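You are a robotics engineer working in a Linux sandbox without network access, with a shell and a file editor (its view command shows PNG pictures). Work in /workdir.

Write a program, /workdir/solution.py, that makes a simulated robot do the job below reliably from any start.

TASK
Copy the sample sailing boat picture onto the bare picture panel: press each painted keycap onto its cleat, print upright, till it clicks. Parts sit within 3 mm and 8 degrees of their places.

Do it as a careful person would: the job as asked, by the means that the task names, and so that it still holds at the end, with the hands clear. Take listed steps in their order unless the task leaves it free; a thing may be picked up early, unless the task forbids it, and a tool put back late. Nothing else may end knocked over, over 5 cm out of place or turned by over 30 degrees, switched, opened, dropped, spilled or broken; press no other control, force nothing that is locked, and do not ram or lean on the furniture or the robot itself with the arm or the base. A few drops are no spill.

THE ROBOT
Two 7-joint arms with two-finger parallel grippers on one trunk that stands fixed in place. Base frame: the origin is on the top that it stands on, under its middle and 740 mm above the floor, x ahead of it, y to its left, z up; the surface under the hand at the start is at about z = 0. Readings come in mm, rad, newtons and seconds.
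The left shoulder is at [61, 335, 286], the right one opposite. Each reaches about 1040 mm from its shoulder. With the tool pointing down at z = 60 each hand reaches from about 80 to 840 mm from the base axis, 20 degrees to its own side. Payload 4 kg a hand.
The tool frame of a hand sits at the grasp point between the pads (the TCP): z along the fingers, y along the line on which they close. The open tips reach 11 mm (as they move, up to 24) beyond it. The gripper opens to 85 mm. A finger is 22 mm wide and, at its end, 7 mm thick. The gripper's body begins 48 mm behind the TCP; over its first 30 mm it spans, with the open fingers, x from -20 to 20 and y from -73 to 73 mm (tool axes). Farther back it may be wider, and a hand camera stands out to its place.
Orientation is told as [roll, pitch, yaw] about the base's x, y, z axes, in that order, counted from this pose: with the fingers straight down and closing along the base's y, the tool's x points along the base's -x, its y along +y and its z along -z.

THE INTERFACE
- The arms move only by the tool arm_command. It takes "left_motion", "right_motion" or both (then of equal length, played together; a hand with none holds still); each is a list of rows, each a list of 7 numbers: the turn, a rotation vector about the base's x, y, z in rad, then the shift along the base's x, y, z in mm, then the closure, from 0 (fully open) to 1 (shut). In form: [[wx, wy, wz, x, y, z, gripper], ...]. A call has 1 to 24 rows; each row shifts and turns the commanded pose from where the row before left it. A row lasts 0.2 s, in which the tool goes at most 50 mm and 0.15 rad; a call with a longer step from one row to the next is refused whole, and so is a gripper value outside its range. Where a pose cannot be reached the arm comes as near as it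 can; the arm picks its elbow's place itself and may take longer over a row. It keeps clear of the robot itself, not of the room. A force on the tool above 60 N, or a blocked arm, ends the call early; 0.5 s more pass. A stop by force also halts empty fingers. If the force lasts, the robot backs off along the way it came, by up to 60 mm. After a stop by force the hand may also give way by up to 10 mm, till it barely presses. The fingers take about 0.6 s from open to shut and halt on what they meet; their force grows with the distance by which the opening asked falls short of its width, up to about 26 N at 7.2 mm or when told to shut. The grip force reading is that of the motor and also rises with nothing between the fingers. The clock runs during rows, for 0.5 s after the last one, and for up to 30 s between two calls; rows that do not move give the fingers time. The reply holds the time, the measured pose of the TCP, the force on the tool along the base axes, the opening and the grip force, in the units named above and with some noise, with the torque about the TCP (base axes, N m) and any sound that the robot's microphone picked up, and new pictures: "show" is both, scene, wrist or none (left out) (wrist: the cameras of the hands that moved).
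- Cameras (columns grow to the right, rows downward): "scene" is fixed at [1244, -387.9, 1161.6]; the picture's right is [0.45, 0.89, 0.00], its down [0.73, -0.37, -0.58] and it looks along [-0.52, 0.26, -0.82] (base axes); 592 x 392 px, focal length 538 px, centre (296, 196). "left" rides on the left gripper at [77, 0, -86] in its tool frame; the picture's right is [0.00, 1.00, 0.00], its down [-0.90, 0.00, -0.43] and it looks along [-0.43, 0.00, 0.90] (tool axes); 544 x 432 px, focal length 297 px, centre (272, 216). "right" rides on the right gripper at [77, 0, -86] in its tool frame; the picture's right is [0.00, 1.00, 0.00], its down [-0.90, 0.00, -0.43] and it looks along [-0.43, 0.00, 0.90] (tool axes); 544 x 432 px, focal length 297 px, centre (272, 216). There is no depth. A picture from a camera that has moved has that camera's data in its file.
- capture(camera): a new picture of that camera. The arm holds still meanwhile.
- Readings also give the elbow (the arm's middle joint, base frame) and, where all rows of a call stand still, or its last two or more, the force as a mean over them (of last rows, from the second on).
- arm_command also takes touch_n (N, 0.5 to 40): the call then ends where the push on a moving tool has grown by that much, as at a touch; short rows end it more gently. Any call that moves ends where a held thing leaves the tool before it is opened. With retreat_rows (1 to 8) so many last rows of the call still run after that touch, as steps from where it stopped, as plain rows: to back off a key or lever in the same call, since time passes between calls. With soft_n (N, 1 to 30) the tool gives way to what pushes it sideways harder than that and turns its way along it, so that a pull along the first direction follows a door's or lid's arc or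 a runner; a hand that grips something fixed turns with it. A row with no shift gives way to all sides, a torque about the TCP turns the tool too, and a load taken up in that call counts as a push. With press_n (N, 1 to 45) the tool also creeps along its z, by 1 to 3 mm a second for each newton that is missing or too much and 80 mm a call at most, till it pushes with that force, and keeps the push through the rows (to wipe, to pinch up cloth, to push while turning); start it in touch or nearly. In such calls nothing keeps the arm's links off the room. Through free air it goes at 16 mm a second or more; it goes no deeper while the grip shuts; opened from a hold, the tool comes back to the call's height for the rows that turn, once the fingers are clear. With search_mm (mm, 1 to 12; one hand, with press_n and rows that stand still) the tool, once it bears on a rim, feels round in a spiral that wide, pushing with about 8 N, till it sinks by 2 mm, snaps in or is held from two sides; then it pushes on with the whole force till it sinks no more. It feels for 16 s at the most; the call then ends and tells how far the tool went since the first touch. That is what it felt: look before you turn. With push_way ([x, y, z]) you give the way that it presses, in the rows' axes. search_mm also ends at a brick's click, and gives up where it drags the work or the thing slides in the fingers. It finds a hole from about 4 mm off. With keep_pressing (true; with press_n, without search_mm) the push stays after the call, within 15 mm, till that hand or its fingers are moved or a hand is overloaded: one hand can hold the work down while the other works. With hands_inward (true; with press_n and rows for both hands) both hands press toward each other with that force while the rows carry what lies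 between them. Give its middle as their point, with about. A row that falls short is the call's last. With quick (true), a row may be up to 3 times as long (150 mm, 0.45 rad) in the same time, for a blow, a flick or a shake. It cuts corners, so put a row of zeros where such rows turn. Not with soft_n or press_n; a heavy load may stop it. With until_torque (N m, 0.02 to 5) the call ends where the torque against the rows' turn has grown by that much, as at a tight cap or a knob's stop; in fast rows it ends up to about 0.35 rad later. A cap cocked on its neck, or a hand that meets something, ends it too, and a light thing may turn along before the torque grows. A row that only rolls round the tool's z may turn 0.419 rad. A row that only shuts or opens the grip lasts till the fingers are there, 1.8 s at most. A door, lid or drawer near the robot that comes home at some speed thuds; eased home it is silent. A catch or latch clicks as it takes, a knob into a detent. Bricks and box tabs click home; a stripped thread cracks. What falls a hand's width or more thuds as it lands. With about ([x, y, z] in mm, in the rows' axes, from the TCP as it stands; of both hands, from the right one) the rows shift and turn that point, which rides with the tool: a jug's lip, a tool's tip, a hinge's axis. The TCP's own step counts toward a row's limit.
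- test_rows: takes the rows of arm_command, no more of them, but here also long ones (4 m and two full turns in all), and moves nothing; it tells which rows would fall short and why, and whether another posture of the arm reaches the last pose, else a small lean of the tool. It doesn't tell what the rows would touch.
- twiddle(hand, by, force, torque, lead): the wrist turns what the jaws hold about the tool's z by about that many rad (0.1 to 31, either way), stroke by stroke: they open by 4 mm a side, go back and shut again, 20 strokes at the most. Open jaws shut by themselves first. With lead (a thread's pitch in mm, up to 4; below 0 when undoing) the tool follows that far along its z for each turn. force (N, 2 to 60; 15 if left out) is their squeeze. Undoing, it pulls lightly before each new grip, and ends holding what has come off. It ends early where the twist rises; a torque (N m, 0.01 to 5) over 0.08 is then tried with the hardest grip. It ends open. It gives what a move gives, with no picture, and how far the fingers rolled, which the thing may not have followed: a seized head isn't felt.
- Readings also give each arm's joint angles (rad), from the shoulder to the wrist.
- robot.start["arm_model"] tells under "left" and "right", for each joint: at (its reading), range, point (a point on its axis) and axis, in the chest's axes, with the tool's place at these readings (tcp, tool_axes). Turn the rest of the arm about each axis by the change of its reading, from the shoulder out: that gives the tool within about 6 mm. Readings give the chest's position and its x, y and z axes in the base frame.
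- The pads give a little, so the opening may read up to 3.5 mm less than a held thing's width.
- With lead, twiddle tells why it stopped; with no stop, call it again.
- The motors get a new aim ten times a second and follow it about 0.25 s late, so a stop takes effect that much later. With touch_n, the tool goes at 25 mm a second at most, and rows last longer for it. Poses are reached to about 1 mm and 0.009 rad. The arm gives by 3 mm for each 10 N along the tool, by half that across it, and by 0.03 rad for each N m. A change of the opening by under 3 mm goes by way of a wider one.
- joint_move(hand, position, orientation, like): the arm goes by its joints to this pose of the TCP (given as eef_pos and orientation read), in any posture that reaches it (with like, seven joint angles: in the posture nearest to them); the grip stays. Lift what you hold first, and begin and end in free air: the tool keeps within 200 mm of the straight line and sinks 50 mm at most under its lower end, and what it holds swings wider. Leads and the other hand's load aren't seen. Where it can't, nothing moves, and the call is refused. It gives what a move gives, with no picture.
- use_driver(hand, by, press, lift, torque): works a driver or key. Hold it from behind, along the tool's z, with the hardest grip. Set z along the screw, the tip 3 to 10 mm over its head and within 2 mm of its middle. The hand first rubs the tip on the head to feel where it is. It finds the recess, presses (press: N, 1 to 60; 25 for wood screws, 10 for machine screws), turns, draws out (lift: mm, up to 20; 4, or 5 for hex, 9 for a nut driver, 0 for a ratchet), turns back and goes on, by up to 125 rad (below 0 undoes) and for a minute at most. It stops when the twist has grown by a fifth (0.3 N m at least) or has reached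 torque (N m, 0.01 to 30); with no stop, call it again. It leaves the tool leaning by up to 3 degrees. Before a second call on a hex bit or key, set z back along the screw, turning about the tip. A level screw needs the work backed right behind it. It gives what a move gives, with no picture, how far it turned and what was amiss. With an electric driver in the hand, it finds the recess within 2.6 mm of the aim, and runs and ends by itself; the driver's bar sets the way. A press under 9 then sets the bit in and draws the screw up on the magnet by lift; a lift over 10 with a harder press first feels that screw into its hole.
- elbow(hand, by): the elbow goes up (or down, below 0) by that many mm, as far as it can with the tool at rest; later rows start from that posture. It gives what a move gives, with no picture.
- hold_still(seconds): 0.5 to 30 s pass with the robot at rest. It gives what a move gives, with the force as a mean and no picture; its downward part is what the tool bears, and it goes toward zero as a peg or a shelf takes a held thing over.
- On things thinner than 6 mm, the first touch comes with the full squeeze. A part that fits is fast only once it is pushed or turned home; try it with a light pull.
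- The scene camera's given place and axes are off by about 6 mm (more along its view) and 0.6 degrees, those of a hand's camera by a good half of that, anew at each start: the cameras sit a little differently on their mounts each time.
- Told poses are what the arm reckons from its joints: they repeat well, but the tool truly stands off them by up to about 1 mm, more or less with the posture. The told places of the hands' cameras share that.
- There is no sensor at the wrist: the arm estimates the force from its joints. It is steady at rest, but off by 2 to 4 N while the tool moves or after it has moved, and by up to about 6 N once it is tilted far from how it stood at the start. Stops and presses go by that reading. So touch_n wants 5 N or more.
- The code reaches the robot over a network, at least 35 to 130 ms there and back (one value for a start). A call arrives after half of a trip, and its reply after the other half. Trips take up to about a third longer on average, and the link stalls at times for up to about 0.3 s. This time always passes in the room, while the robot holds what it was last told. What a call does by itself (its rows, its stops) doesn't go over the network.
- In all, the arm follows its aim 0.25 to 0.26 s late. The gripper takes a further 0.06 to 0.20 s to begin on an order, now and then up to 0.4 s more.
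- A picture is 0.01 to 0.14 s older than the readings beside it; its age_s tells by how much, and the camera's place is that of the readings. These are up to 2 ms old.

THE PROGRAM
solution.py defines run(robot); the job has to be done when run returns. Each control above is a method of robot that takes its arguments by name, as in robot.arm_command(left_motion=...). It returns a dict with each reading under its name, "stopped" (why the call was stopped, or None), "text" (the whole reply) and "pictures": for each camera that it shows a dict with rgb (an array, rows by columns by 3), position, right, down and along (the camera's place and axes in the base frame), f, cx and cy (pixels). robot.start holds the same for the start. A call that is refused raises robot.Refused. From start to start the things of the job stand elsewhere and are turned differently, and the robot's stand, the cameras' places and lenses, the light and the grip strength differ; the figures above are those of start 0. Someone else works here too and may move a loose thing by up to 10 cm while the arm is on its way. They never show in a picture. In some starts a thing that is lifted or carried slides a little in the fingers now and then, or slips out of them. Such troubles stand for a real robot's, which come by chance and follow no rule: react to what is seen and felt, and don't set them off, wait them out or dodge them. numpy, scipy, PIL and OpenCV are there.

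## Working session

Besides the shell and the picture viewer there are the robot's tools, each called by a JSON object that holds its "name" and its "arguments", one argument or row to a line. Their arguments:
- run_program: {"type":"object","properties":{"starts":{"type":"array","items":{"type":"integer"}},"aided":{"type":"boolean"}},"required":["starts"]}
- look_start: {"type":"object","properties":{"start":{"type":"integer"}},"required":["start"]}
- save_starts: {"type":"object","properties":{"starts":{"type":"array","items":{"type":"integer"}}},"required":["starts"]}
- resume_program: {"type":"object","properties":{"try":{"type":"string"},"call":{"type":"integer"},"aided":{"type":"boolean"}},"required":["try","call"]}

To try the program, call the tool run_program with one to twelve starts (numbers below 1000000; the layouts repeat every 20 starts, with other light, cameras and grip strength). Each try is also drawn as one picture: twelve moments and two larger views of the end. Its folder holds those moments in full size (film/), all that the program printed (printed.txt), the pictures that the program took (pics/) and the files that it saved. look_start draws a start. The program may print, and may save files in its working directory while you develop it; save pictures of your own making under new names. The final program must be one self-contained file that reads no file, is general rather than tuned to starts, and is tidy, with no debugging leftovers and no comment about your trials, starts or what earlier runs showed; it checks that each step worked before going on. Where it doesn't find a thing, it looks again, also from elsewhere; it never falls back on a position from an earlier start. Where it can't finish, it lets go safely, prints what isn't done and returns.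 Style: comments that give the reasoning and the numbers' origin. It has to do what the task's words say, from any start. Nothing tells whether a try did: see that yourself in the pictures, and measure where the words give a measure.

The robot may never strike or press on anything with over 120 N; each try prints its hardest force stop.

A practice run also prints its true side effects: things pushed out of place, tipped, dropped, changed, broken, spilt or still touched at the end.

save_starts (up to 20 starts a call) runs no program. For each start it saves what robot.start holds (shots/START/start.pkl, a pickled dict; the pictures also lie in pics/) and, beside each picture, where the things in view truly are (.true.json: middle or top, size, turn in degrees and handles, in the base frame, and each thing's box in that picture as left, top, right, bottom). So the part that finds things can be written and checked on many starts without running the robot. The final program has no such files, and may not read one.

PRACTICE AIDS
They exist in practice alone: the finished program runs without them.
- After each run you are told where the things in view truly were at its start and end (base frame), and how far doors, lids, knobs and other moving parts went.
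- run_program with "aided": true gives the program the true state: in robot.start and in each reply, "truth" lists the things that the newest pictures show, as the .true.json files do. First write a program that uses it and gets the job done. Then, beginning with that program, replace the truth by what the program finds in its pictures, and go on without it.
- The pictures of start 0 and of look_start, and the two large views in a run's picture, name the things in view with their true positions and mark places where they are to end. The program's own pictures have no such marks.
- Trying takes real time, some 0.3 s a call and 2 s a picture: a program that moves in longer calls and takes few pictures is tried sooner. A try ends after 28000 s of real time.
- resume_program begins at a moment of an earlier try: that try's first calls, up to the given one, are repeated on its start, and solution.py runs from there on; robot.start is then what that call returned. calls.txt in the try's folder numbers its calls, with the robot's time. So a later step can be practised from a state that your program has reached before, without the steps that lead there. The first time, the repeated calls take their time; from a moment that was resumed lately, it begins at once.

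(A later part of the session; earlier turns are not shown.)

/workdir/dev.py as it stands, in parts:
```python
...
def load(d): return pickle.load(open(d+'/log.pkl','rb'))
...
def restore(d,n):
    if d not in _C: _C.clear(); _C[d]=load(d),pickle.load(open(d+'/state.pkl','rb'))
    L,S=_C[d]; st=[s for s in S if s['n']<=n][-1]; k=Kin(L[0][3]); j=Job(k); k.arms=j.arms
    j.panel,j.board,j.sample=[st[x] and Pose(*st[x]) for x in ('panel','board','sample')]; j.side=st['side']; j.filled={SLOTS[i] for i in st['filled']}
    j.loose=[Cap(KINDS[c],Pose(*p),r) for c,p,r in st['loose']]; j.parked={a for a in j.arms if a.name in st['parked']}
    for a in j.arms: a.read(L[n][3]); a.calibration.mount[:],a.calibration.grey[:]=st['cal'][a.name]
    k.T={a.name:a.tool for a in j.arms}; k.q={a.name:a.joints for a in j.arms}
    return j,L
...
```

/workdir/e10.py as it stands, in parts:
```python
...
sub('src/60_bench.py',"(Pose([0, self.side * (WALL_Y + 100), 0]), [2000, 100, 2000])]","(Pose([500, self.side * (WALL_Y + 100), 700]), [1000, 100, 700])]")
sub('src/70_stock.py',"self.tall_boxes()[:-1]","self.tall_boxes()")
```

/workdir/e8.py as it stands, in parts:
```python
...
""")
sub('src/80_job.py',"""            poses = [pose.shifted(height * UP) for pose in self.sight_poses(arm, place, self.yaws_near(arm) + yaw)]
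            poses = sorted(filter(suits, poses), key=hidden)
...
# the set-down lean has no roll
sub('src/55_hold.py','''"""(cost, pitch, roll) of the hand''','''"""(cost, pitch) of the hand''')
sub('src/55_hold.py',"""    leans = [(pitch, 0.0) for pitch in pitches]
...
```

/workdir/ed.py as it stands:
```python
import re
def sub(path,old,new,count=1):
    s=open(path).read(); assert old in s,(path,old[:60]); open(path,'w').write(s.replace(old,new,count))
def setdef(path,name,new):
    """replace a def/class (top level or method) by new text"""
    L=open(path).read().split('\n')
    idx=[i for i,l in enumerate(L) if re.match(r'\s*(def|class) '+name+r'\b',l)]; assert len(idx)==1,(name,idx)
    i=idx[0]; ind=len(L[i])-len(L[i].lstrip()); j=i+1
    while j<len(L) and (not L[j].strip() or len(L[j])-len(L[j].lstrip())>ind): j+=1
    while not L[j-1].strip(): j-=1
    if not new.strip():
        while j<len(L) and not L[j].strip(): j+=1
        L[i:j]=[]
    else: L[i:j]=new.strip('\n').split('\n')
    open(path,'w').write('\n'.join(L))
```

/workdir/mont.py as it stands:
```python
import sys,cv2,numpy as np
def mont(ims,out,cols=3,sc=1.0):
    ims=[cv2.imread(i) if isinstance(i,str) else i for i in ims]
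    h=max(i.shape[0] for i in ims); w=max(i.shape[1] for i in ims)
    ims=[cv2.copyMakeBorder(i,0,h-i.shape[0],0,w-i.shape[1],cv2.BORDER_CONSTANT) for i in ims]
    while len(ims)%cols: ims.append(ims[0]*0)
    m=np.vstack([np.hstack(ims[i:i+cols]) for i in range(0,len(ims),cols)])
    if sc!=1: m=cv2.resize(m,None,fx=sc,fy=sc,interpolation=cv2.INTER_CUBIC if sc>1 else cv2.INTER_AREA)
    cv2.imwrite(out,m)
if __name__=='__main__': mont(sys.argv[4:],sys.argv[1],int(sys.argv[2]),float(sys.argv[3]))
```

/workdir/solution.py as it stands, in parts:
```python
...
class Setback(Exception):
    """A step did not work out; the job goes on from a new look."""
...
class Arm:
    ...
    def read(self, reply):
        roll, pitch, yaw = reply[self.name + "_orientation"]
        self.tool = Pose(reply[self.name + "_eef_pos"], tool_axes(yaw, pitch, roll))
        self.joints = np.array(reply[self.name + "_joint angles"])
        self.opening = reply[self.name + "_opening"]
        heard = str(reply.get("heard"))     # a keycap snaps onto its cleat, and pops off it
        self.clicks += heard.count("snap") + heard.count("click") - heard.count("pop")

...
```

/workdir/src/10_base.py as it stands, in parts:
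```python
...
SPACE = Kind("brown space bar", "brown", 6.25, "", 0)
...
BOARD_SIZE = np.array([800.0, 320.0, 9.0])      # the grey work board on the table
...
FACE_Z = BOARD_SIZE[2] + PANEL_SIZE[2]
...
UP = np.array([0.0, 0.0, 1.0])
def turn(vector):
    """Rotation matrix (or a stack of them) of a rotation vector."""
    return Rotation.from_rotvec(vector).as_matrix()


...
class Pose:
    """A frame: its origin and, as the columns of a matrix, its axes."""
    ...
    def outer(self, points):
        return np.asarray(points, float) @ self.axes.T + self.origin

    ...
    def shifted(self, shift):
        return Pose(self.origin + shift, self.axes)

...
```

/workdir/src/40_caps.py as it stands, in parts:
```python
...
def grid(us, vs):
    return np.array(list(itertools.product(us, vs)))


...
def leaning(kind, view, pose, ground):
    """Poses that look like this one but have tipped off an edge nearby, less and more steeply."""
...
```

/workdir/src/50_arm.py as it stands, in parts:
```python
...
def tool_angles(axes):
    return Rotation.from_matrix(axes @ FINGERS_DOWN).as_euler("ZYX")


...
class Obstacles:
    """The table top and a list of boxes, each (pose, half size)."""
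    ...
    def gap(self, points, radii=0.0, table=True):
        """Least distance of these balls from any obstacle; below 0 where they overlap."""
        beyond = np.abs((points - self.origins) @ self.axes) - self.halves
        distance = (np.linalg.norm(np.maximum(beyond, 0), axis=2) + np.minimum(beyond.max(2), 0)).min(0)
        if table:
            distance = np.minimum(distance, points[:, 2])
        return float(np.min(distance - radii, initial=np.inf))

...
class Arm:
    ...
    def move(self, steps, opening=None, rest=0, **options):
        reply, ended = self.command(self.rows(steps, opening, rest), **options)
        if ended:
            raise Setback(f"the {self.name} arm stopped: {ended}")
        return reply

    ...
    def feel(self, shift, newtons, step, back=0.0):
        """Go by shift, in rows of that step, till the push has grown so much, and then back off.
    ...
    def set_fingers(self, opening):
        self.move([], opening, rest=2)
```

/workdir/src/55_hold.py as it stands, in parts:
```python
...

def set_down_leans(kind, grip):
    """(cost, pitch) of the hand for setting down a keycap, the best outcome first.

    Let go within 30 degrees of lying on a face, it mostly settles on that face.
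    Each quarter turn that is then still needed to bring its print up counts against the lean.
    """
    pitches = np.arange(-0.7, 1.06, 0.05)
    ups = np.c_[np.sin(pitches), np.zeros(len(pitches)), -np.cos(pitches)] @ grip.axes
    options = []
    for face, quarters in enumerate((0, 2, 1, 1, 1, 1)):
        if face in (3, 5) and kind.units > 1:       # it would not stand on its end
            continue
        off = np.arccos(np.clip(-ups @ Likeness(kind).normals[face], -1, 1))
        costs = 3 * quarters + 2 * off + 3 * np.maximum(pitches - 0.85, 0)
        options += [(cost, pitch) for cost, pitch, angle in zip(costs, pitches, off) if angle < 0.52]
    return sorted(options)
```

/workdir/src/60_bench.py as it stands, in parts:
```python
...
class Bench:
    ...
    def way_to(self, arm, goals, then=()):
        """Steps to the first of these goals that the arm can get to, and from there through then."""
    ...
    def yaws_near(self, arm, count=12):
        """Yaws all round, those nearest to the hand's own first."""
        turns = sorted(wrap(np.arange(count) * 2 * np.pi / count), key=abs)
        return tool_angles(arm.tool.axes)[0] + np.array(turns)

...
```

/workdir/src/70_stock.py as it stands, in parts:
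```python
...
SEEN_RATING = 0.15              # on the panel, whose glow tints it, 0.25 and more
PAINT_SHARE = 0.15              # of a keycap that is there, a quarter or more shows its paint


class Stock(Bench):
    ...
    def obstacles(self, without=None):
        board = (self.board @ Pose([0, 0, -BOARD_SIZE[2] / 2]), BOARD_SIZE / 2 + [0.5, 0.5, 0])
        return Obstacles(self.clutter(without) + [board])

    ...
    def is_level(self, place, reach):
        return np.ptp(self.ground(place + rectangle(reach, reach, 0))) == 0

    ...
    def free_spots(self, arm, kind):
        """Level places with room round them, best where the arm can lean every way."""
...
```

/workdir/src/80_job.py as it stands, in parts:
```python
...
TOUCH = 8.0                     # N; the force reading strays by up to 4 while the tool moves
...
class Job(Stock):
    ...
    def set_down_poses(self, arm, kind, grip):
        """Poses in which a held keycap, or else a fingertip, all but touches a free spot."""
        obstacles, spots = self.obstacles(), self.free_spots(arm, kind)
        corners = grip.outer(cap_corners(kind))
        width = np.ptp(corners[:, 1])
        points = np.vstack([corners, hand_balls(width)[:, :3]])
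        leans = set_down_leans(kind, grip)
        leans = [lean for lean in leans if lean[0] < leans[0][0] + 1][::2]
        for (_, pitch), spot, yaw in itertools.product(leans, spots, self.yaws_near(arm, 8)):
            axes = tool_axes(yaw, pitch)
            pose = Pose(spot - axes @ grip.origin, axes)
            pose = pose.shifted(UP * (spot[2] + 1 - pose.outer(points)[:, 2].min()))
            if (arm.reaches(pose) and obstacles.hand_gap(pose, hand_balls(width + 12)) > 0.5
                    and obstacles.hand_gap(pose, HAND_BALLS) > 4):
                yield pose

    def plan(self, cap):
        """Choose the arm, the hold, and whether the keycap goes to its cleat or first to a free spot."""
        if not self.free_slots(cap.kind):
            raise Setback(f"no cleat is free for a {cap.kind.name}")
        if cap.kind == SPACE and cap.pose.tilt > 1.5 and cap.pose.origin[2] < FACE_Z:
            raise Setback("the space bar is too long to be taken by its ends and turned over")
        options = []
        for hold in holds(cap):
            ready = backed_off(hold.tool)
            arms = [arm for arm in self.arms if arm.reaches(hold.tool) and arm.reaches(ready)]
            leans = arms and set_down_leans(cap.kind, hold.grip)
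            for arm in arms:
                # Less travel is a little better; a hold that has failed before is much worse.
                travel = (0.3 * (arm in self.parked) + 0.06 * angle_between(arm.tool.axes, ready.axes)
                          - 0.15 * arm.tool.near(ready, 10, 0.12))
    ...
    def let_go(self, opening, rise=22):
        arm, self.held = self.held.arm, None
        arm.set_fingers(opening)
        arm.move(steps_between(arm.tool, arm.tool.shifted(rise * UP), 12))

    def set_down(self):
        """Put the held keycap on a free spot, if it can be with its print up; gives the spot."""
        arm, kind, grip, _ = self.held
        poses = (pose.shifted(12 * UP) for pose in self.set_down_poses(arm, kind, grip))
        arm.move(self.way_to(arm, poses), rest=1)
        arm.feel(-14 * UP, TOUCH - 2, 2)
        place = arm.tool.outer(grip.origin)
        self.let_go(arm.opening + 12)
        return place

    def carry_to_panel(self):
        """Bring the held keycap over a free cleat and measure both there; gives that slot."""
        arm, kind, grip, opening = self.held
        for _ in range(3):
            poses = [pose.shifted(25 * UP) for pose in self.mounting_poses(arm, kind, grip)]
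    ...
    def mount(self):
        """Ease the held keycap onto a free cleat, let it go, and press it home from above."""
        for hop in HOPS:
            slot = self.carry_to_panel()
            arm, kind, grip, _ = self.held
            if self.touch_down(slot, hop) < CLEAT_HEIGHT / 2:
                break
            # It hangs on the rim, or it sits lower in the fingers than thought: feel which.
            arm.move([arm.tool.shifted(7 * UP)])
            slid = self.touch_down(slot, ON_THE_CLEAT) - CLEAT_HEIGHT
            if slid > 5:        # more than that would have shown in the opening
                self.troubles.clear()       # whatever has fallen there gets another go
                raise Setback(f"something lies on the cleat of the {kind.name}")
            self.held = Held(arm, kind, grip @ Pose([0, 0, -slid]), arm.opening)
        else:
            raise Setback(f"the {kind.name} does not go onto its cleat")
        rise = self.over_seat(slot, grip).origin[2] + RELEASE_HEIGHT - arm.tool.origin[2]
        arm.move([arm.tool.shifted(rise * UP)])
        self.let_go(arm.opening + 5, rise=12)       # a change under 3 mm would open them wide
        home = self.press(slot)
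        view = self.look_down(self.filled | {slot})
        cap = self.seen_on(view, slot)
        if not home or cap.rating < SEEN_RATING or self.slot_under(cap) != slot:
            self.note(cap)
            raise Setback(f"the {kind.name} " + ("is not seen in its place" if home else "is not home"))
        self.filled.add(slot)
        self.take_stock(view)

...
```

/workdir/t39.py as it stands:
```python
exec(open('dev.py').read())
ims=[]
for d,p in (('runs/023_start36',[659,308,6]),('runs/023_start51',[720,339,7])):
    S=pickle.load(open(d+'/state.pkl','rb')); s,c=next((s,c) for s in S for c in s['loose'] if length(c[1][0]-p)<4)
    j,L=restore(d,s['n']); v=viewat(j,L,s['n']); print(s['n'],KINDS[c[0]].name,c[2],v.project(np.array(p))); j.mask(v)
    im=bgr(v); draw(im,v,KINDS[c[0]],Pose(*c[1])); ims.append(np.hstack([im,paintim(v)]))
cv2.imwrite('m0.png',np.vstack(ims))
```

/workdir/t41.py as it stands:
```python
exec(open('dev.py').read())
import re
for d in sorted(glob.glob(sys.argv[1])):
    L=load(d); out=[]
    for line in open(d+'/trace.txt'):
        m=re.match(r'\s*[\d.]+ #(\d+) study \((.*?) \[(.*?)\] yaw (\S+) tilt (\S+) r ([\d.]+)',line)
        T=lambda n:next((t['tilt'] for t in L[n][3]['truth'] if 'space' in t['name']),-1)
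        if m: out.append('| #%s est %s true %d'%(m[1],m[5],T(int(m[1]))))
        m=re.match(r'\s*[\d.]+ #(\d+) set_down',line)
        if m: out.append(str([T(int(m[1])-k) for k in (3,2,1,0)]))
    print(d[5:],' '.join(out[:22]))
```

View /workdir/m.png

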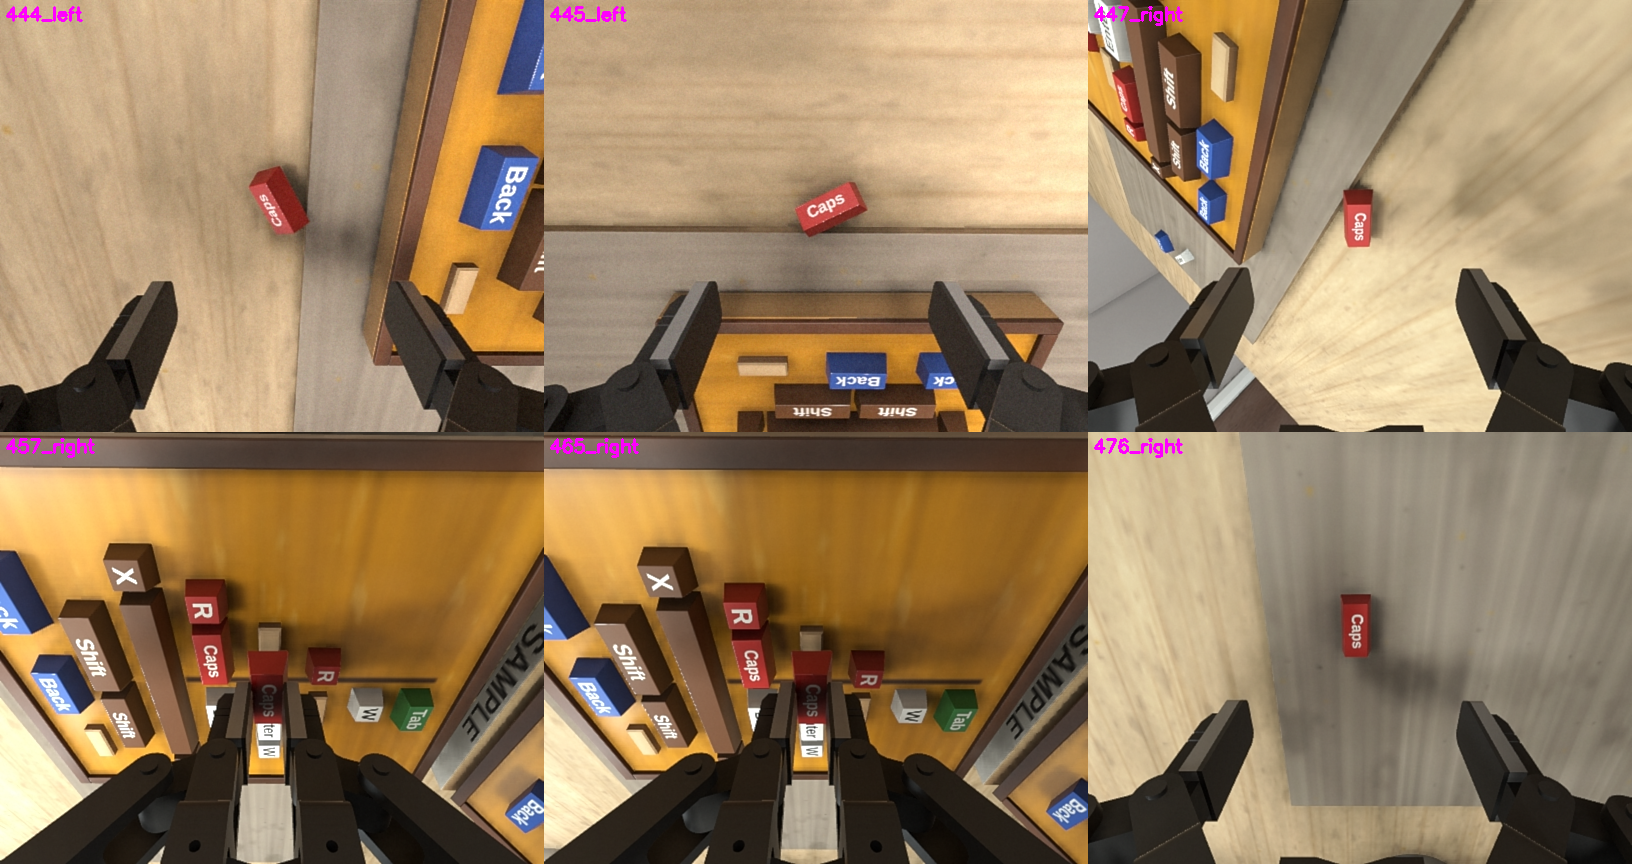

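```bash
cd /workdir && cat > e11.py <<'EOF'
exec(open('ed.py').read())
sub('src/80_job.py','''                self.troubles.clear()       # whatever has fallen there gets another go
                raise Setback(f"something lies on the cleat of the {kind.name}")''','''                self.troubles.clear()       # whatever may have fallen there gets another go
                raise Setback(f"the {kind.name} met something above its cleat")''')
EOF
python e11.py; ls -d runs/02[45]*; cat src_v024/*.py > /tmp/a.py; for r in $(ls -d runs/024* | head -1) $(ls -d runs/025* | head -1); do echo == $r; sed '/^import pickle as _pk/,$d' $r/solution.py > /tmp/b.py; diff /tmp/a.py /tmp/b.py | head -70; done
```

```text
ls: cannot access 'runs/02[45]*': No such file or directory
ls: cannot access 'runs/024*': No such file or directory
ls: cannot access 'runs/025*': No such file or directory
```

```bash
cd /workdir && ls runs | tr '\n' ' '; cat bar.py; cat drop.py; df -h . | tail -1; for f in t38.py t39.py t40.py t41.py; do head -3 $f | cut -c1-200; done
```

```text
004_start0 005_start15 006_start3 007_start1 007_start13 007_start14 007_start16 007_start7 007_start8 019_start1 019_start15 019_start7 019_start8 020_start22 020_start25 020_start29 020_start30 020_start31 020_start32 020_start33 020_start37 020_start39 021_start34 021_start38 021_start42 021_start45 021_start51 021_start59 022_start63 022_start65 022_start67 022_start71 022_start74 022_start78 023_start34 023_start36 023_start38 023_start45 023_start51 023_start59 026_start100 026_start101 026_start102 026_start103 026_start104 026_start105 026_start106 026_start107 026_start108 026_start109 026_start110 026_start111 

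# practice only: overturn the space bar, then stop once it is mounted
_next = Job.next_cap
def _only_bar(self, patience):
    if any(s.kind == SPACE for s in self.filled) or len(LOG) > 170:
        self.searches = 99
        return None
    return next((c for c in self.loose if c.kind == SPACE), None)
Job.next_cap = _only_bar
_pick = Job.pick
_over = []
def _overturning(self, arm, cap, hold):
    if cap.pose.tilt > 1: _over.append(1)
    _pick(self, arm, cap, hold)
    if not _over:
        spot = self.free_spots(arm, SPACE)[0]
        rnd = np.random.default_rng(len(LOG) + int(spot[0]))
        arm.move(self.way_to(arm, [Pose(spot + 62 * UP, tool_axes(y, 0, r * rnd.uniform(1.1, 1.35))) for y in self.yaws_near(arm) for r in (1, -1)]))
        _p('DROP'); arm.set_fingers(30); arm.move(steps_between(arm.tool, backed_off(arm.tool, 40))); arm.set_fingers(0)
        raise Setback("test drop")
Job.pick = _overturning


# practice only: let keycaps fall over the panel, to exercise the recovery
_carry = Job.carry_to_panel
_drops = [0, None]
def _dropping(self):
    arm = self.held.arm
    if _drops[1] is None: _drops[1] = np.random.default_rng(int(abs(arm.tool.origin).sum() * 10))
    rnd = _drops[1]
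    if _drops[0] < 6 and rnd.random() < 0.3:
        _drops[0] += 1
        place = self.panel.outer([rnd.uniform(-125, 125), rnd.uniform(-145, 90), 0])
        place[2] = 94
        arm.move(self.way_to(arm, [Pose(place, tool_axes(y + rnd.uniform(-1, 1))) for y in self.yaws_near(arm)]))
        _p('DROP', self.held.kind.name, self.panel.inner(place))
        arm.set_fingers(30); arm.set_fingers(0)
        raise Setback("test drop")
    return _carry(self)
Job.carry_to_panel = _dropping
/dev/vda        252G  7.8G   74G  10% /
exec(open('dev.py').read())
for n in (162,184,208,237):
    j,L=restore('runs/023_start38',n); V=[viewat(j,L,n)]; j.mask(V[0]); K=TAB
exec(open('dev.py').read())
ims=[]
for d,p in (('runs/023_start36',[659,308,6]),('runs/023_start51',[720,339,7])):
exec(open('dev.py').read())
j,L=restore('runs/022_start71',400); j.filled={s for s in j.filled if s.kind!=SPACE}
for tilt,z in ((ON_ITS_SIDE,7.7),(np.pi,6.5),(0,6.5)):
exec(open('dev.py').read())
import re
for d in sorted(glob.glob(sys.argv[1])):
```

```bash
cd /workdir && cp -r src src_v026b && cat > e12.py <<'EOF'
exec(open('ed.py').read())
sub('src/80_job.py','''        if cap.kind == SPACE and cap.pose.tilt > 1.5 and cap.pose.origin[2] < FACE_Z:
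            raise Setback("the space bar is too long to be taken by its ends and turned over")
''','')
sub('src/80_job.py','''        place = arm.tool.outer(grip.origin)
        self.let_go(arm.opening + 12)
        return place
''','''        pose = arm.tool @ grip
        if kind == SPACE and pose.tilt > 1:
            self.tip_over(arm, -np.copysign(1, grip.axes[1, 2]) * arm.tool.axes[:, 1])
        else:
            self.let_go(arm.opening + 12)
        return pose.origin

    def tip_over(self, arm, way):
        """Let an overturned space bar go and tip it a quarter turn that way.

        It is too long to be turned by its ends. One pad leads its upper edge along the arc
        round its far foot, 20 mm away, while the other leaves it room to fall.
        """
        opening = 60.0
        self.let_go(opening, rise=-3)       # the tips draw back as they open
        arm.feel((opening / 2 - 10) * way, TOUCH, 5)
        arm.feel(26 * way + 17 * UP, TOUCH, 3)
''')
EOF
python e12.py; sh build.sh bar.py; python lint.py
```

```text
undefined []
attr undefined ['EDGE_STEPS', 'PRINT_WORTH', 'EDGE_WORTH']
once only ['__matmul__']
long lines 0 max 108
```

{"name": "run_program", "arguments": {
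  "starts": [23,24,26],
  "aided": true
}}

```text
start 23: the program ran to its end; ended at 474 s after 172 calls; force stops 0; side effects: none; picture: runs/028_start23/film.png
truly, at the start (base frame, mm): bare picture panel middle [520.0, 70.0, 23.0], turned 0.0 degrees; wide painted keycap middle [479.0, -130.0, 7.0], turned 17.0 degrees; wide painted keycap middle [245.0, -246.0, 7.0], turned 6.0 degrees; wide painted keycap middle [873.0, 29.0, 16.0], turned 149.0 degrees; long painted keycap middle [790.0, 14.0, 16.0], turned 163.0 degrees; long painted keycap middle [709.0, 15.0, 16.0], turned -66.0 degrees; painted space bar middle [361.0, 113.0, 16.0], turned -102.0 degrees; square painted keycap middle [434.0, -147.0, 7.0], turned -142.0 degrees; square painted keycap middle [775.0, -193.0, 7.0], turned -170.0 degrees; wide painted keycap middle [364.0, 208.0, 16.0], turned -162.0 degrees; wide painted keycap middle [814.0, 120.0, 16.0], turned -57.0 degrees; wide painted keycap middle [534.0, -203.0, 7.0], turned -83.0 degrees; square painted keycap middle [755.0, 184.0, 16.0], turned -88.0 degrees; wide painted keycap middle [268.0, -98.0, 16.0], turned 20.0 degrees; square painted keycap middle [304.0, 168.0, 16.0], turned -134.0 degrees; wide painted keycap middle [381.0, -177.0, 7.0], turned -45.0 degrees
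truly, at the end (base frame, mm): bare picture panel middle [520.0, 70.0, 23.0], turned 0.0 degrees; wide painted keycap middle [479.0, -130.0, 7.0], turned 17.0 degrees; wide painted keycap middle [245.0, -246.0, 7.0], turned 6.0 degrees; wide painted keycap middle [873.0, 29.0, 16.0], turned 149.0 degrees; long painted keycap middle [790.0, 14.0, 16.0], turned 163.0 degrees; long painted keycap middle [709.0, 15.0, 16.0], turned -66.0 degrees; painted space bar middle [345.0, -284.0, 7.0], turned -49.0 degrees; square painted keycap middle [434.0, -147.0, 7.0], turned -142.0 degrees; square painted keycap middle [775.0, -193.0, 7.0], turned -170.0 degrees; wide painted keycap middle [364.0, 208.0, 16.0], turned -162.0 degrees; wide painted keycap middle [814.0, 120.0, 16.0], turned -57.0 degrees; wide painted keycap middle [534.0, -203.0, 7.0], turned -83.0 degrees; square painted keycap middle [755.0, 184.0, 16.0], turned -88.0 degrees; wide painted keycap middle [268.0, -98.0, 16.0], turned 20.0 degrees; square painted keycap middle [304.0, 168.0, 16.0], turned -134.0 degrees; wide painted keycap middle [381.0, -177.0, 7.0], turned -45.0 degrees
Setback: test drop.
Not done: blue Back, blue Back, blue Back, brown Shift, brown Shift, brown X, brown space bar, brown X, red R, red Caps, white Enter, white Enter, red Caps, white Enter, white W, red R, white Enter, white W, green Tab
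real 589 s, in calls 489 s

start 24: the program ran to its end; ended at 557 s after 185 calls; force stops 0; side effects: none; picture: runs/028_start24/film.png
truly, at the start (base frame, mm): bare picture panel middle [480.0, -70.0, 23.0], turned -180.0 degrees; wide painted keycap middle [358.0, 245.0, 7.0], turned 114.0 degrees; wide painted keycap middle [623.0, 191.0, 7.0], turned -155.0 degrees; wide painted keycap middle [166.0, 100.0, 16.0], turned -81.0 degrees; long painted keycap middle [396.0, 169.0, 7.0], turned 135.0 degrees; long painted keycap middle [186.0, -168.0, 16.0], turned -103.0 degrees; painted space bar middle [723.0, -58.0, 16.0], turned -134.0 degrees; square painted keycap middle [226.0, -177.0, 16.0], turned -80.0 degrees; square painted keycap middle [251.0, 213.0, 7.0], turned 85.0 degrees; wide painted keycap middle [536.0, 180.0, 7.0], turned 128.0 degrees; wide painted keycap middle [137.0, -116.0, 16.0], turned 0.0 degrees; wide painted keycap middle [649.0, -180.0, 16.0], turned 18.0 degrees; square painted keycap middle [302.0, -161.0, 16.0], turned 24.0 degrees; wide painted keycap middle [597.0, 268.0, 7.0], turned -112.0 degrees; square painted keycap middle [795.0, 19.0, 16.0], turned -114.0 degrees; wide painted keycap middle [810.0, -105.0, 16.0], turned 83.0 degrees
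truly, at the end (base frame, mm): bare picture panel middle [480.0, -70.0, 23.0], turned -180.0 degrees; wide painted keycap middle [358.0, 245.0, 7.0], turned 114.0 degrees; wide painted keycap middle [623.0, 191.0, 7.0], turned -155.0 degrees; wide painted keycap middle [166.0, 100.0, 16.0], turned -81.0 degrees; long painted keycap middle [396.0, 169.0, 7.0], turned 135.0 degrees; long painted keycap middle [186.0, -168.0, 16.0], turned -103.0 degrees; painted space bar middle [706.0, -75.0, 16.0], turned 52.0 degrees; square painted keycap middle [226.0, -177.0, 16.0], turned -80.0 degrees; square painted keycap middle [251.0, 213.0, 7.0], turned 85.0 degrees; wide painted keycap middle [536.0, 180.0, 7.0], turned 128.0 degrees; wide painted keycap middle [137.0, -116.0, 16.0], turned 0.0 degrees; wide painted keycap middle [649.0, -180.0, 16.0], turned 18.0 degrees; square painted keycap middle [302.0, -161.0, 16.0], turned 24.0 degrees; wide painted keycap middle [597.0, 268.0, 7.0], turned -112.0 degrees; square painted keycap middle [795.0, 19.0, 16.0], turned -114.0 degrees; wide painted keycap middle [818.0, -106.0, 16.0], turned 90.0 degrees
Setback: test drop.
Setback: test drop.
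Setback: test drop.
Not done: blue Back, blue Back, blue Back, brown Shift, brown Shift, brown X, brown space bar, brown X, red R, red Caps, white Enter, white Enter, red Caps, white Enter, white W, red R, white Enter, white W, green Tab
real 708 s, in calls 614 s

start 26: the program ran to its end; ended at 492 s after 181 calls; force stops 0; side effects: none; picture: runs/028_start26/film.png
truly, at the start (base frame, mm): bare picture panel middle [520.0, 70.0, 23.0], turned 0.0 degrees; wide painted keycap middle [704.0, 2.0, 16.0], turned -32.0 degrees; wide painted keycap middle [204.0, -1.0, 16.0], turned 108.0 degrees; wide painted keycap middle [710.0, 192.0, 16.0], turned -139.0 degrees; long painted keycap middle [546.0, -191.0, 7.0], turned -90.0 degrees; long painted keycap middle [668.0, 105.0, 16.0], turned -70.0 degrees; painted space bar middle [315.0, 187.0, 16.0], turned 101.0 degrees; square painted keycap middle [506.0, -171.0, 7.0], turned -127.0 degrees; square painted keycap middle [647.0, -157.0, 7.0], turned -36.0 degrees; wide painted keycap middle [236.0, -65.0, 16.0], turned -24.0 degrees; wide painted keycap middle [726.0, 102.0, 16.0], turned -117.0 degrees; wide painted keycap middle [422.0, -246.0, 7.0], turned -159.0 degrees; square painted keycap middle [750.0, -36.0, 16.0], turned 41.0 degrees; wide painted keycap middle [231.0, -210.0, 7.0], turned 113.0 degrees; square painted keycap middle [503.0, -121.0, 7.0], turned -170.0 degrees; wide painted keycap middle [600.0, -163.0, 7.0], turned 178.0 degrees
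truly, at the end (base frame, mm): bare picture panel middle [520.0, 70.0, 23.0], turned 0.0 degrees; wide painted keycap middle [704.0, 2.0, 16.0], turned -32.0 degrees; wide painted keycap middle [204.0, -1.0, 16.0], turned 108.0 degrees; wide painted keycap middle [710.0, 192.0, 16.0], turned -139.0 degrees; long painted keycap middle [546.0, -191.0, 7.0], turned -90.0 degrees; long painted keycap middle [668.0, 105.0, 16.0], turned -70.0 degrees; painted space bar middle [323.0, -214.0, 7.0], turned -21.0 degrees; square painted keycap middle [506.0, -171.0, 7.0], turned -127.0 degrees; square painted keycap middle [647.0, -157.0, 7.0], turned -36.0 degrees; wide painted keycap middle [236.0, -65.0, 16.0], turned -24.0 degrees; wide painted keycap middle [726.0, 102.0, 16.0], turned -117.0 degrees; wide painted keycap middle [422.0, -246.0, 7.0], turned -159.0 degrees; square painted keycap middle [750.0, -36.0, 16.0], turned 41.0 degrees; wide painted keycap middle [231.0, -210.0, 7.0], turned 113.0 degrees; square painted keycap middle [503.0, -121.0, 7.0], turned -170.0 degrees; wide painted keycap middle [600.0, -163.0, 7.0], turned 178.0 degrees
Setback: test drop.
Not done: blue Back, blue Back, blue Back, brown Shift, brown Shift, brown X, brown space bar, brown X, red R, red Caps, white Enter, white Enter, red Caps, white Enter, white W, red R, white Enter, white W, green Tab
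real 616 s, in calls 519 s
```

```bash
cd /workdir && cat > t44.py <<'EOF'
# the space bar through set_down
exec(open('dev.py').read())
for d in sorted(glob.glob(sys.argv[1])):
    L=load(d); print(d); k=0
    for n,(tag,name,kw,r,dt) in enumerate(L):
        if tag!='set_down' and not (n and L[n-1][0]=='set_down'): continue
        h='left' if 'left_motion' in kw or kw.get('hand')=='left' else 'right'
        t=[t for t in r.get('truth') or [] if 'space' in t['name']]
        print(n,tag,np.array(r[h+'_eef_pos']),np.degrees(r[h+'_orientation']).round(),r[h+'_opening'],np.array(r[h+'_contact_force']),str(r['stopped'])[:20],t and (t[0]['centre'],t[0]['tilt'],t[0]['yaw'])); k+=1
        if k>int(sys.argv[2]): break
EOF
python t44.py 'runs/028_start2[36]' 17; grep -E 'study|SETB' runs/028_start23/trace.txt | cut -c1-170
```

```text
runs/028_start23
46 set_down [ 349.3 -279.8   40.9] [ -0.   0. -49.] 17.6 [-0.7  0.3  1.2] None ([348.0, -280.0, 19.0], 178, -49.0)
47 set_down [ 349.4 -280.5   28.2] [  0.  -0. -49.] 17.6 [-0.7 -0.3  3.6] None ([349.0, -281.0, 7.0], 178, -49.0)
48 set_down [ 349.5 -279.5   27. ] [ -0.   0. -49.] 59.6 [-2.2  0.6 -0.2] None ([349.0, -280.0, 7.0], 180, -49.0)
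49 set_down [ 349.9 -280.2   24.5] [ -0.   0. -49.] 59.6 [-2.2  0.1  0.3] None ([349.0, -280.0, 7.0], 180, -49.0)
50 set_down [ 334.1 -293.1   24.8] [ -0.  -0. -49.] 59.6 [-2.3  0.9  0.5] None ([349.0, -280.0, 7.0], 180, -49.0)
51 set_down [ 314.6 -310.7   41. ] [ -0.   0. -49.] 59.6 [-1.2  1.5  0.1] None ([341.0, -287.0, 7.0], 180, -49.0)
52 advance [ 361.  -293.7   75.8] [  0.   0. -49.] 85.3 [-0.2  0.1  0.2] None ([341.0, -287.0, 7.0], 180, -49.0)
60 set_down [ 349.5 -280.8   40. ] [  0.   0. -49.] 17.6 [-1.2  0.5 -0.7] None ([349.0, -281.0, 20.0], 180, -49.0)
61 set_down [ 350.5 -280.3   26.5] [  0.   0. -49.] 17.6 [-0.2  1.3  1.6] None ([350.0, -281.0, 7.0], 180, -49.0)
62 set_down [ 350.5 -280.5   25.8] [  0.   0. -49.] 60.1 [-2.5  1.5  0.7] None []
63 set_down [ 350.5 -280.8   22.6] [  0.   0. -49.] 60.1 [-1.8  0.7  0. ] None []
64 set_down [ 365.3 -267.    23. ] [  0.   0. -49.] 60.1 [-1.6  0.2 -0.7] None []
65 set_down [ 385.1 -250.3   41.4] [  0.   0. -49.] 60.1 [-2.6 -0.5 -0.2] None ([358.0, -273.0, 7.0], 180, -49.0)
66 advance [ 362.2 -293.    75.7] [  0.   0. -49.] 84.8 [-1.   1.3  1.6] None ([358.0, -273.0, 7.0], 180, -49.0)
74 set_down [ 349.4 -279.3   41.3] [ -0.   0. -49.] 17.6 [-1.   0.6 -0.2] None ([349.0, -280.0, 20.0], 179, -49.0)
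75 set_down [ 349.3 -280.2   28. ] [ -0.   0. -49.] 17.6 [-2.3  1.4  3. ] None ([349.0, -281.0, 7.0], 180, -49.0)
76 set_down [ 349.3 -279.6   26.9] [ -0.   0. -49.] 60.1 [-2.3  0.   0. ] None []
77 set_down [ 349.5 -279.8   23.8] [ -0.   0. -49.] 60.1 [-0.7  1.2  0.7] None []
runs/028_start26
57 set_down [ 325.5 -204.8   40.3] [  0.   0. -22.] 17.5 [0.7 0.  1.3] None ([326.0, -205.0, 19.0], 179, -22.0)
58 set_down [ 325.6 -205.8   27.5] [  0.   0. -22.] 17.5 [ 0.6 -0.1  4.3] None ([326.0, -206.0, 7.0], 179, -22.0)
59 set_down [ 325.2 -205.2   26.5] [  0.   0. -22.] 60.0 [-0.3 -0.6  1.4] None ([326.0, -206.0, 7.0], 180, -22.0)
60 set_down [ 325.2 -205.3   23.3] [  0.   0. -22.] 60.0 [-0.4 -0.4  1.9] None ([326.0, -206.0, 7.0], 180, -22.0)
61 set_down [ 317.9 -223.4   23. ] [  0.   0. -22.] 60.0 [1.5 0.2 1.1] None ([326.0, -206.0, 7.0], 180, -22.0)
62 set_down [ 307.3 -247.8   39.8] [  0.   0. -22.] 60.0 [-0.3 -0.1  3.1] None ([322.0, -216.0, 7.0], 180, -22.0)
63 advance [ 342.7 -212.2   76.8] [  0.   0. -22.] 84.7 [2.3 1.1 2.4] None ([322.0, -216.0, 7.0], 180, -22.0)
71 set_down [ 324.2 -204.7   40.3] [  0.   0. -21.] 17.9 [ 0.3 -1.8  0.5] None ([325.0, -205.0, 19.0], 179, -21.0)
72 set_down [ 324.9 -204.5   28.4] [  0.   0. -21.] 17.9 [-1.1  0.2  3.8] stopped in row 7 (le ([326.0, -204.0, 7.0], 179, -21.0)
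73 set_down [ 324.9 -204.5   28.3] [  0.   0. -21.] 60.0 [-1.2  0.   3. ] None ([326.0, -204.0, 7.0], 180, -21.0)
74 set_down [ 325.2 -204.6   25. ] [  0.   0. -21.] 60.0 [ 0.  -1.4  2.3] None ([326.0, -204.0, 7.0], 180, -21.0)
75 set_down [ 331.9 -185.7   25.1] [  0.   0. -21.] 60.0 [ 0.7 -2.1  0.9] None ([326.0, -204.0, 7.0], 180, -21.0)
76 set_down [ 342.4 -161.3   43.3] [  0.   0. -21.] 60.0 [ 0.3 -0.8  1.1] None ([329.0, -198.0, 7.0], 180, -21.0)
77 advance [ 340.7 -211.1   75.9] [ -0.  -0. -21.] 84.7 [ 0.7 -1.2  0.3] None ([329.0, -198.0, 7.0], 180, -21.0)
86 set_down [ 325.4 -205.2   41. ] [ -0.   0. -21.] 17.5 [-0.7 -2.4  3. ] None ([326.0, -205.0, 20.0], 179, -21.0)
87 set_down [ 325.6 -205.8   28. ] [ -0.   0. -21.] 17.5 [-0.7 -0.6  2.7] None ([326.0, -206.0, 7.0], 179, -21.0)
88 set_down [ 325.5 -205.6   27.6] [ -0.   0. -21.] 60.0 [ 0.6 -0.4  1.7] None ([326.0, -206.0, 7.0], 180, -21.0)
89 set_down [ 325.7 -205.8   24.3] [ -0.   0. -21.] 60.0 [ 0.1 -0.8  1.2] None ([326.0, -206.0, 7.0], 180, -21.0)
 110.5 #27 study (brown space bar [361.8 113.8  15.5] yaw 78 tilt 0 r 0.75, (left, hold [78.1  0.   0. ] w 18 open 32 cost 0.00 grip [ 0.   0.  21.2], True))
 130.8 #35 SETBACK in pick test drop
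 153.2 #41 study (brown space bar [ 365.3 -260.9    6.5] yaw 131 tilt 180 r 0.57, (left, hold [-48.9   0.    0. ] w 18 open 32 cost 0.00 grip [ 0.   0.  21.2], False))
 186.0 #55 study (brown space bar [ 341.7 -287.     6.5] yaw 131 tilt 180 r 0.63, (left, hold [-48.9   0.    0. ] w 18 open 32 cost 0.00 grip [-0.   0.  21.2], False))
 218.9 #69 study (brown space bar [ 359.1 -272.8    6.5] yaw -49 tilt 180 r 0.62, (left, hold [-48.8   0.    0. ] w 18 open 32 cost 0.00 grip [ 0.   0.  21.2], False))
 252.5 #83 study (brown space bar [ 342.7 -287.     6.5] yaw 131 tilt 180 r 0.61, (left, hold [-48.6   0.    0. ] w 18 open 32 cost 0.00 grip [ 0.   0.  21.2], False))
 288.7 #98 study (brown space bar [ 345.3 -284.9    6.5] yaw 131 tilt 180 r 0.75, (left, hold [131.4   0.   -0. ] w 18 open 32 cost 0.00 grip [ 0.   0.  21.2], False))
 328.8 #113 study (brown space bar [ 341.4 -288.9    6.5] yaw 131 tilt 180 r 0.58, (left, hold [-48.8   0.    0. ] w 18 open 32 cost 0.00 grip [ 0.   0.  21.2], False))
 364.7 #127 study (brown space bar [ 341.6 -287.7    6.5] yaw 132 tilt 180 r 0.62, (left, hold [-48.5   0.    0. ] w 18 open 32 cost 0.00 grip [-0.   0.  21.2], False))
 401.3 #141 study (brown space bar [ 342.8 -287.1    6.5] yaw 131 tilt 180 r 0.74, (left, hold [131.3   0.    0. ] w 18 open 32 cost 0.00 grip [-0.  -0.  21.2], False))
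 444.2 #158 study (brown space bar [ 343.  -286.1    6.5] yaw 131 tilt 180 r 0.57, (left, hold [-48.6   0.    0. ] w 18 open 32 cost 0.00 grip [ 0.   0.  21.2], False))
```

```bash
cd /workdir && cat > e13.py <<'EOF'
exec(open('ed.py').read())
setdef('src/80_job.py','set_down','''
    def set_down(self):
        """Put the held keycap on a free spot, if it can be with its print up; gives the spot."""
        arm, kind, grip, _ = self.held
        poses = (pose.shifted(12 * UP) for pose in self.set_down_poses(arm, kind, grip))
        arm.move(self.way_to(arm, poses), rest=1)
        arm.feel(-14 * UP, TOUCH - 2, 2)
        place = arm.tool.outer(grip.origin)
        if needs_tipping(kind, grip):
            self.tip_over(arm)
        else:
            self.let_go(arm.opening + 12)
        return place
''')
setdef('src/80_job.py','tip_over','''
    def tip_over(self, arm):
        """Let the space bar go and nudge it off the board's edge, where it tips a quarter turn.

        One pad skims the board and goes on till a finger has room between the step and the bar.
        """
        self.held = None
        arm.set_fingers(60)         # the other pad leaves it room to tip
        arm.feel(-18 * UP, TOUCH, 2, back=2)
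        arm.feel(-(30 + BRINK + 18) * self.board.axes[:, 1], TOUCH, 4)
''')
sub('src/80_job.py','''        obstacles, spots = self.obstacles(), self.free_spots(arm, kind)
''','''        obstacles, spots, yaws = self.obstacles(), self.free_spots(arm, kind), self.yaws_near(arm, 8)
        if needs_tipping(kind, grip):       # along the edge, with the underside not toward the board
            spots, yaws = self.brink_spots(), [self.board.yaw + np.pi * (grip.axes[1, 2] < 0)]
''')
sub('src/80_job.py','itertools.product(leans, spots, self.yaws_near(arm, 8))','itertools.product(leans, spots, yaws)')
s=open('src/70_stock.py').read().rstrip('\n')
s+='''

    def brink_spots(self):
        """Places along the board's free edge, with room for the space bar and the open hand."""
        clutter = Obstacles(self.clutter())
        flat = grid(range(-60, 61, 15), range(-90, 31, 15))
        brinks = [self.board @ Pose([x, BRINK - BOARD_SIZE[1] / 2, 0]) for x in range(-320, 321, 20)]
        return [brink.origin for brink in sorted(brinks, key=lambda brink: abs(brink.origin[0] - 400))
                if clutter.gap(brink.outer(np.c_[flat, np.zeros(len(flat))]), table=False) > 15]


'''
open('src/70_stock.py','w').write(s)
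sub('src/70_stock.py','''shows its paint
''','''shows its paint
BRINK = 14.0                    # so far from the board's edge, the space bar still lies safely
''')
sub('src/55_hold.py','''def set_down_leans(''','''def needs_tipping(kind, grip):
    """An overturned space bar is too long to be taken by its ends and turned by leaning."""
    return kind == SPACE and grip.axes[2, 2] > -0.5


def set_down_leans(''')
EOF
python e13.py; sed -i 's/len(LOG) > 170/len(LOG) > 120/' bar.py; sh build.sh bar.py; python lint.py; cat > t45.py <<'EOF'
exec(open('dev.py').read())
for d,n in (('runs/028_start23',41),('runs/028_start26',52)):
    j,L=restore(d,n); cap=[c for c in j.loose if c.kind==SPACE][0]; print(cap.pose.origin,cap.pose.tilt,j.brink_spots())
    j.loose=[cap]; print(np.array(j.brink_spots())[:,0])
    a,h,dr=j.plan(cap); print(a.name,np.degrees(tool_angles(h.tool.axes)),dr)
for d in sorted(glob.glob('runs/02[023]_*')):
    j,L=restore(d,40); print(d,[round(s[0]) for s in j.brink_spots()] if j.board else None)
EOF
python t45.py
```

```text
undefined []
attr undefined ['EDGE_STEPS', 'PRINT_WORTH', 'EDGE_WORTH']
once only ['__matmul__']
long lines 0 max 108
[ 365.33 -260.91    6.5 ] 3.1415926325163688 []
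[320.37 300.37 280.37 260.37 240.37 220.37 200.37 720.37 740.37 760.37 780.37 800.37 820.37 840.37]
left [-48.85   0.     0.  ] False
[ 350.18 -154.03    6.5 ] 3.141592653589793 []
[198.94 718.94 738.94 758.94 778.94 798.94 818.94 838.94]
left [-21.68   0.     0.  ] False
runs/020_start22 []
runs/020_start25 [319, 299, 799, 819, 839]
runs/020_start29 []
runs/020_start30 []
runs/020_start31 None
runs/020_start32 []
runs/020_start33 []
runs/020_start37 [701]
runs/020_start39 [329, 729, 749, 769, 789]
runs/022_start63 []
runs/022_start65 [319, 299, 799, 819, 839]
runs/022_start67 []
runs/022_start71 []
runs/022_start74 []
runs/022_start78 [799, 819, 839]
runs/023_start34 []
runs/023_start36 [780, 800, 820, 840]
runs/023_start38 [799, 819, 839]
runs/023_start45 [320, 300, 800, 820, 840]
runs/023_start51 []
runs/023_start59 [329, 729, 749, 769, 789]
```

```bash
cd /workdir && cat > e14.py <<'EOF'
exec(open('ed.py').read())
sub('src/80_job.py','''        obstacles, spots, yaws = self.obstacles(), self.free_spots(arm, kind), self.yaws_near(arm, 8)
        if needs_tipping(kind, grip):       # along the edge, with the underside not toward the board
            spots, yaws = self.brink_spots(), [self.board.yaw + np.pi * (grip.axes[1, 2] < 0)]
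''','''        obstacles = self.obstacles()
        places = list(itertools.product(self.free_spots(arm, kind), self.yaws_near(arm, 8)))
        if needs_tipping(kind, grip):       # best along the board's edge, with its underside outward
            yaw = self.board.yaw + np.pi * (grip.axes[1, 2] < 0)
            places = [(spot, yaw) for spot in self.brink_spots()] + places
''')
sub('src/80_job.py','for (_, pitch), spot, yaw in itertools.product(leans, spots, yaws)','for (_, pitch), (spot, yaw) in itertools.product(leans, places)')
sub('src/80_job.py','''        if needs_tipping(kind, grip):
            self.tip_over''','''        if needs_tipping(kind, grip) and not self.is_level(place, 2 * BRINK):
            self.tip_over''')
sub('src/70_stock.py','''        clutter = Obstacles(self.clutter())
        flat''','''        bar = next((cap for cap in self.loose if cap.kind == SPACE), None)
        clutter = Obstacles(self.clutter(without=bar))
        flat''')
EOF
python e14.py; sh build.sh bar.py; python lint.py; python t45.py | head -6
```

```text
undefined []
attr undefined ['EDGE_STEPS', 'PRINT_WORTH', 'EDGE_WORTH']
once only ['__matmul__']
long lines 0 max 108
[ 365.33 -260.91    6.5 ] 3.1415926325163688 []
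[320.37 300.37 280.37 260.37 240.37 220.37 200.37 720.37 740.37 760.37 780.37 800.37 820.37 840.37]
left [-48.85   0.     0.  ] False
[ 350.18 -154.03    6.5 ] 3.141592653589793 []
[318.94 298.94 278.94 258.94 238.94 218.94 198.94 718.94 738.94 758.94 778.94 798.94 818.94 838.94]
left [-21.68   0.     0.  ] False
```

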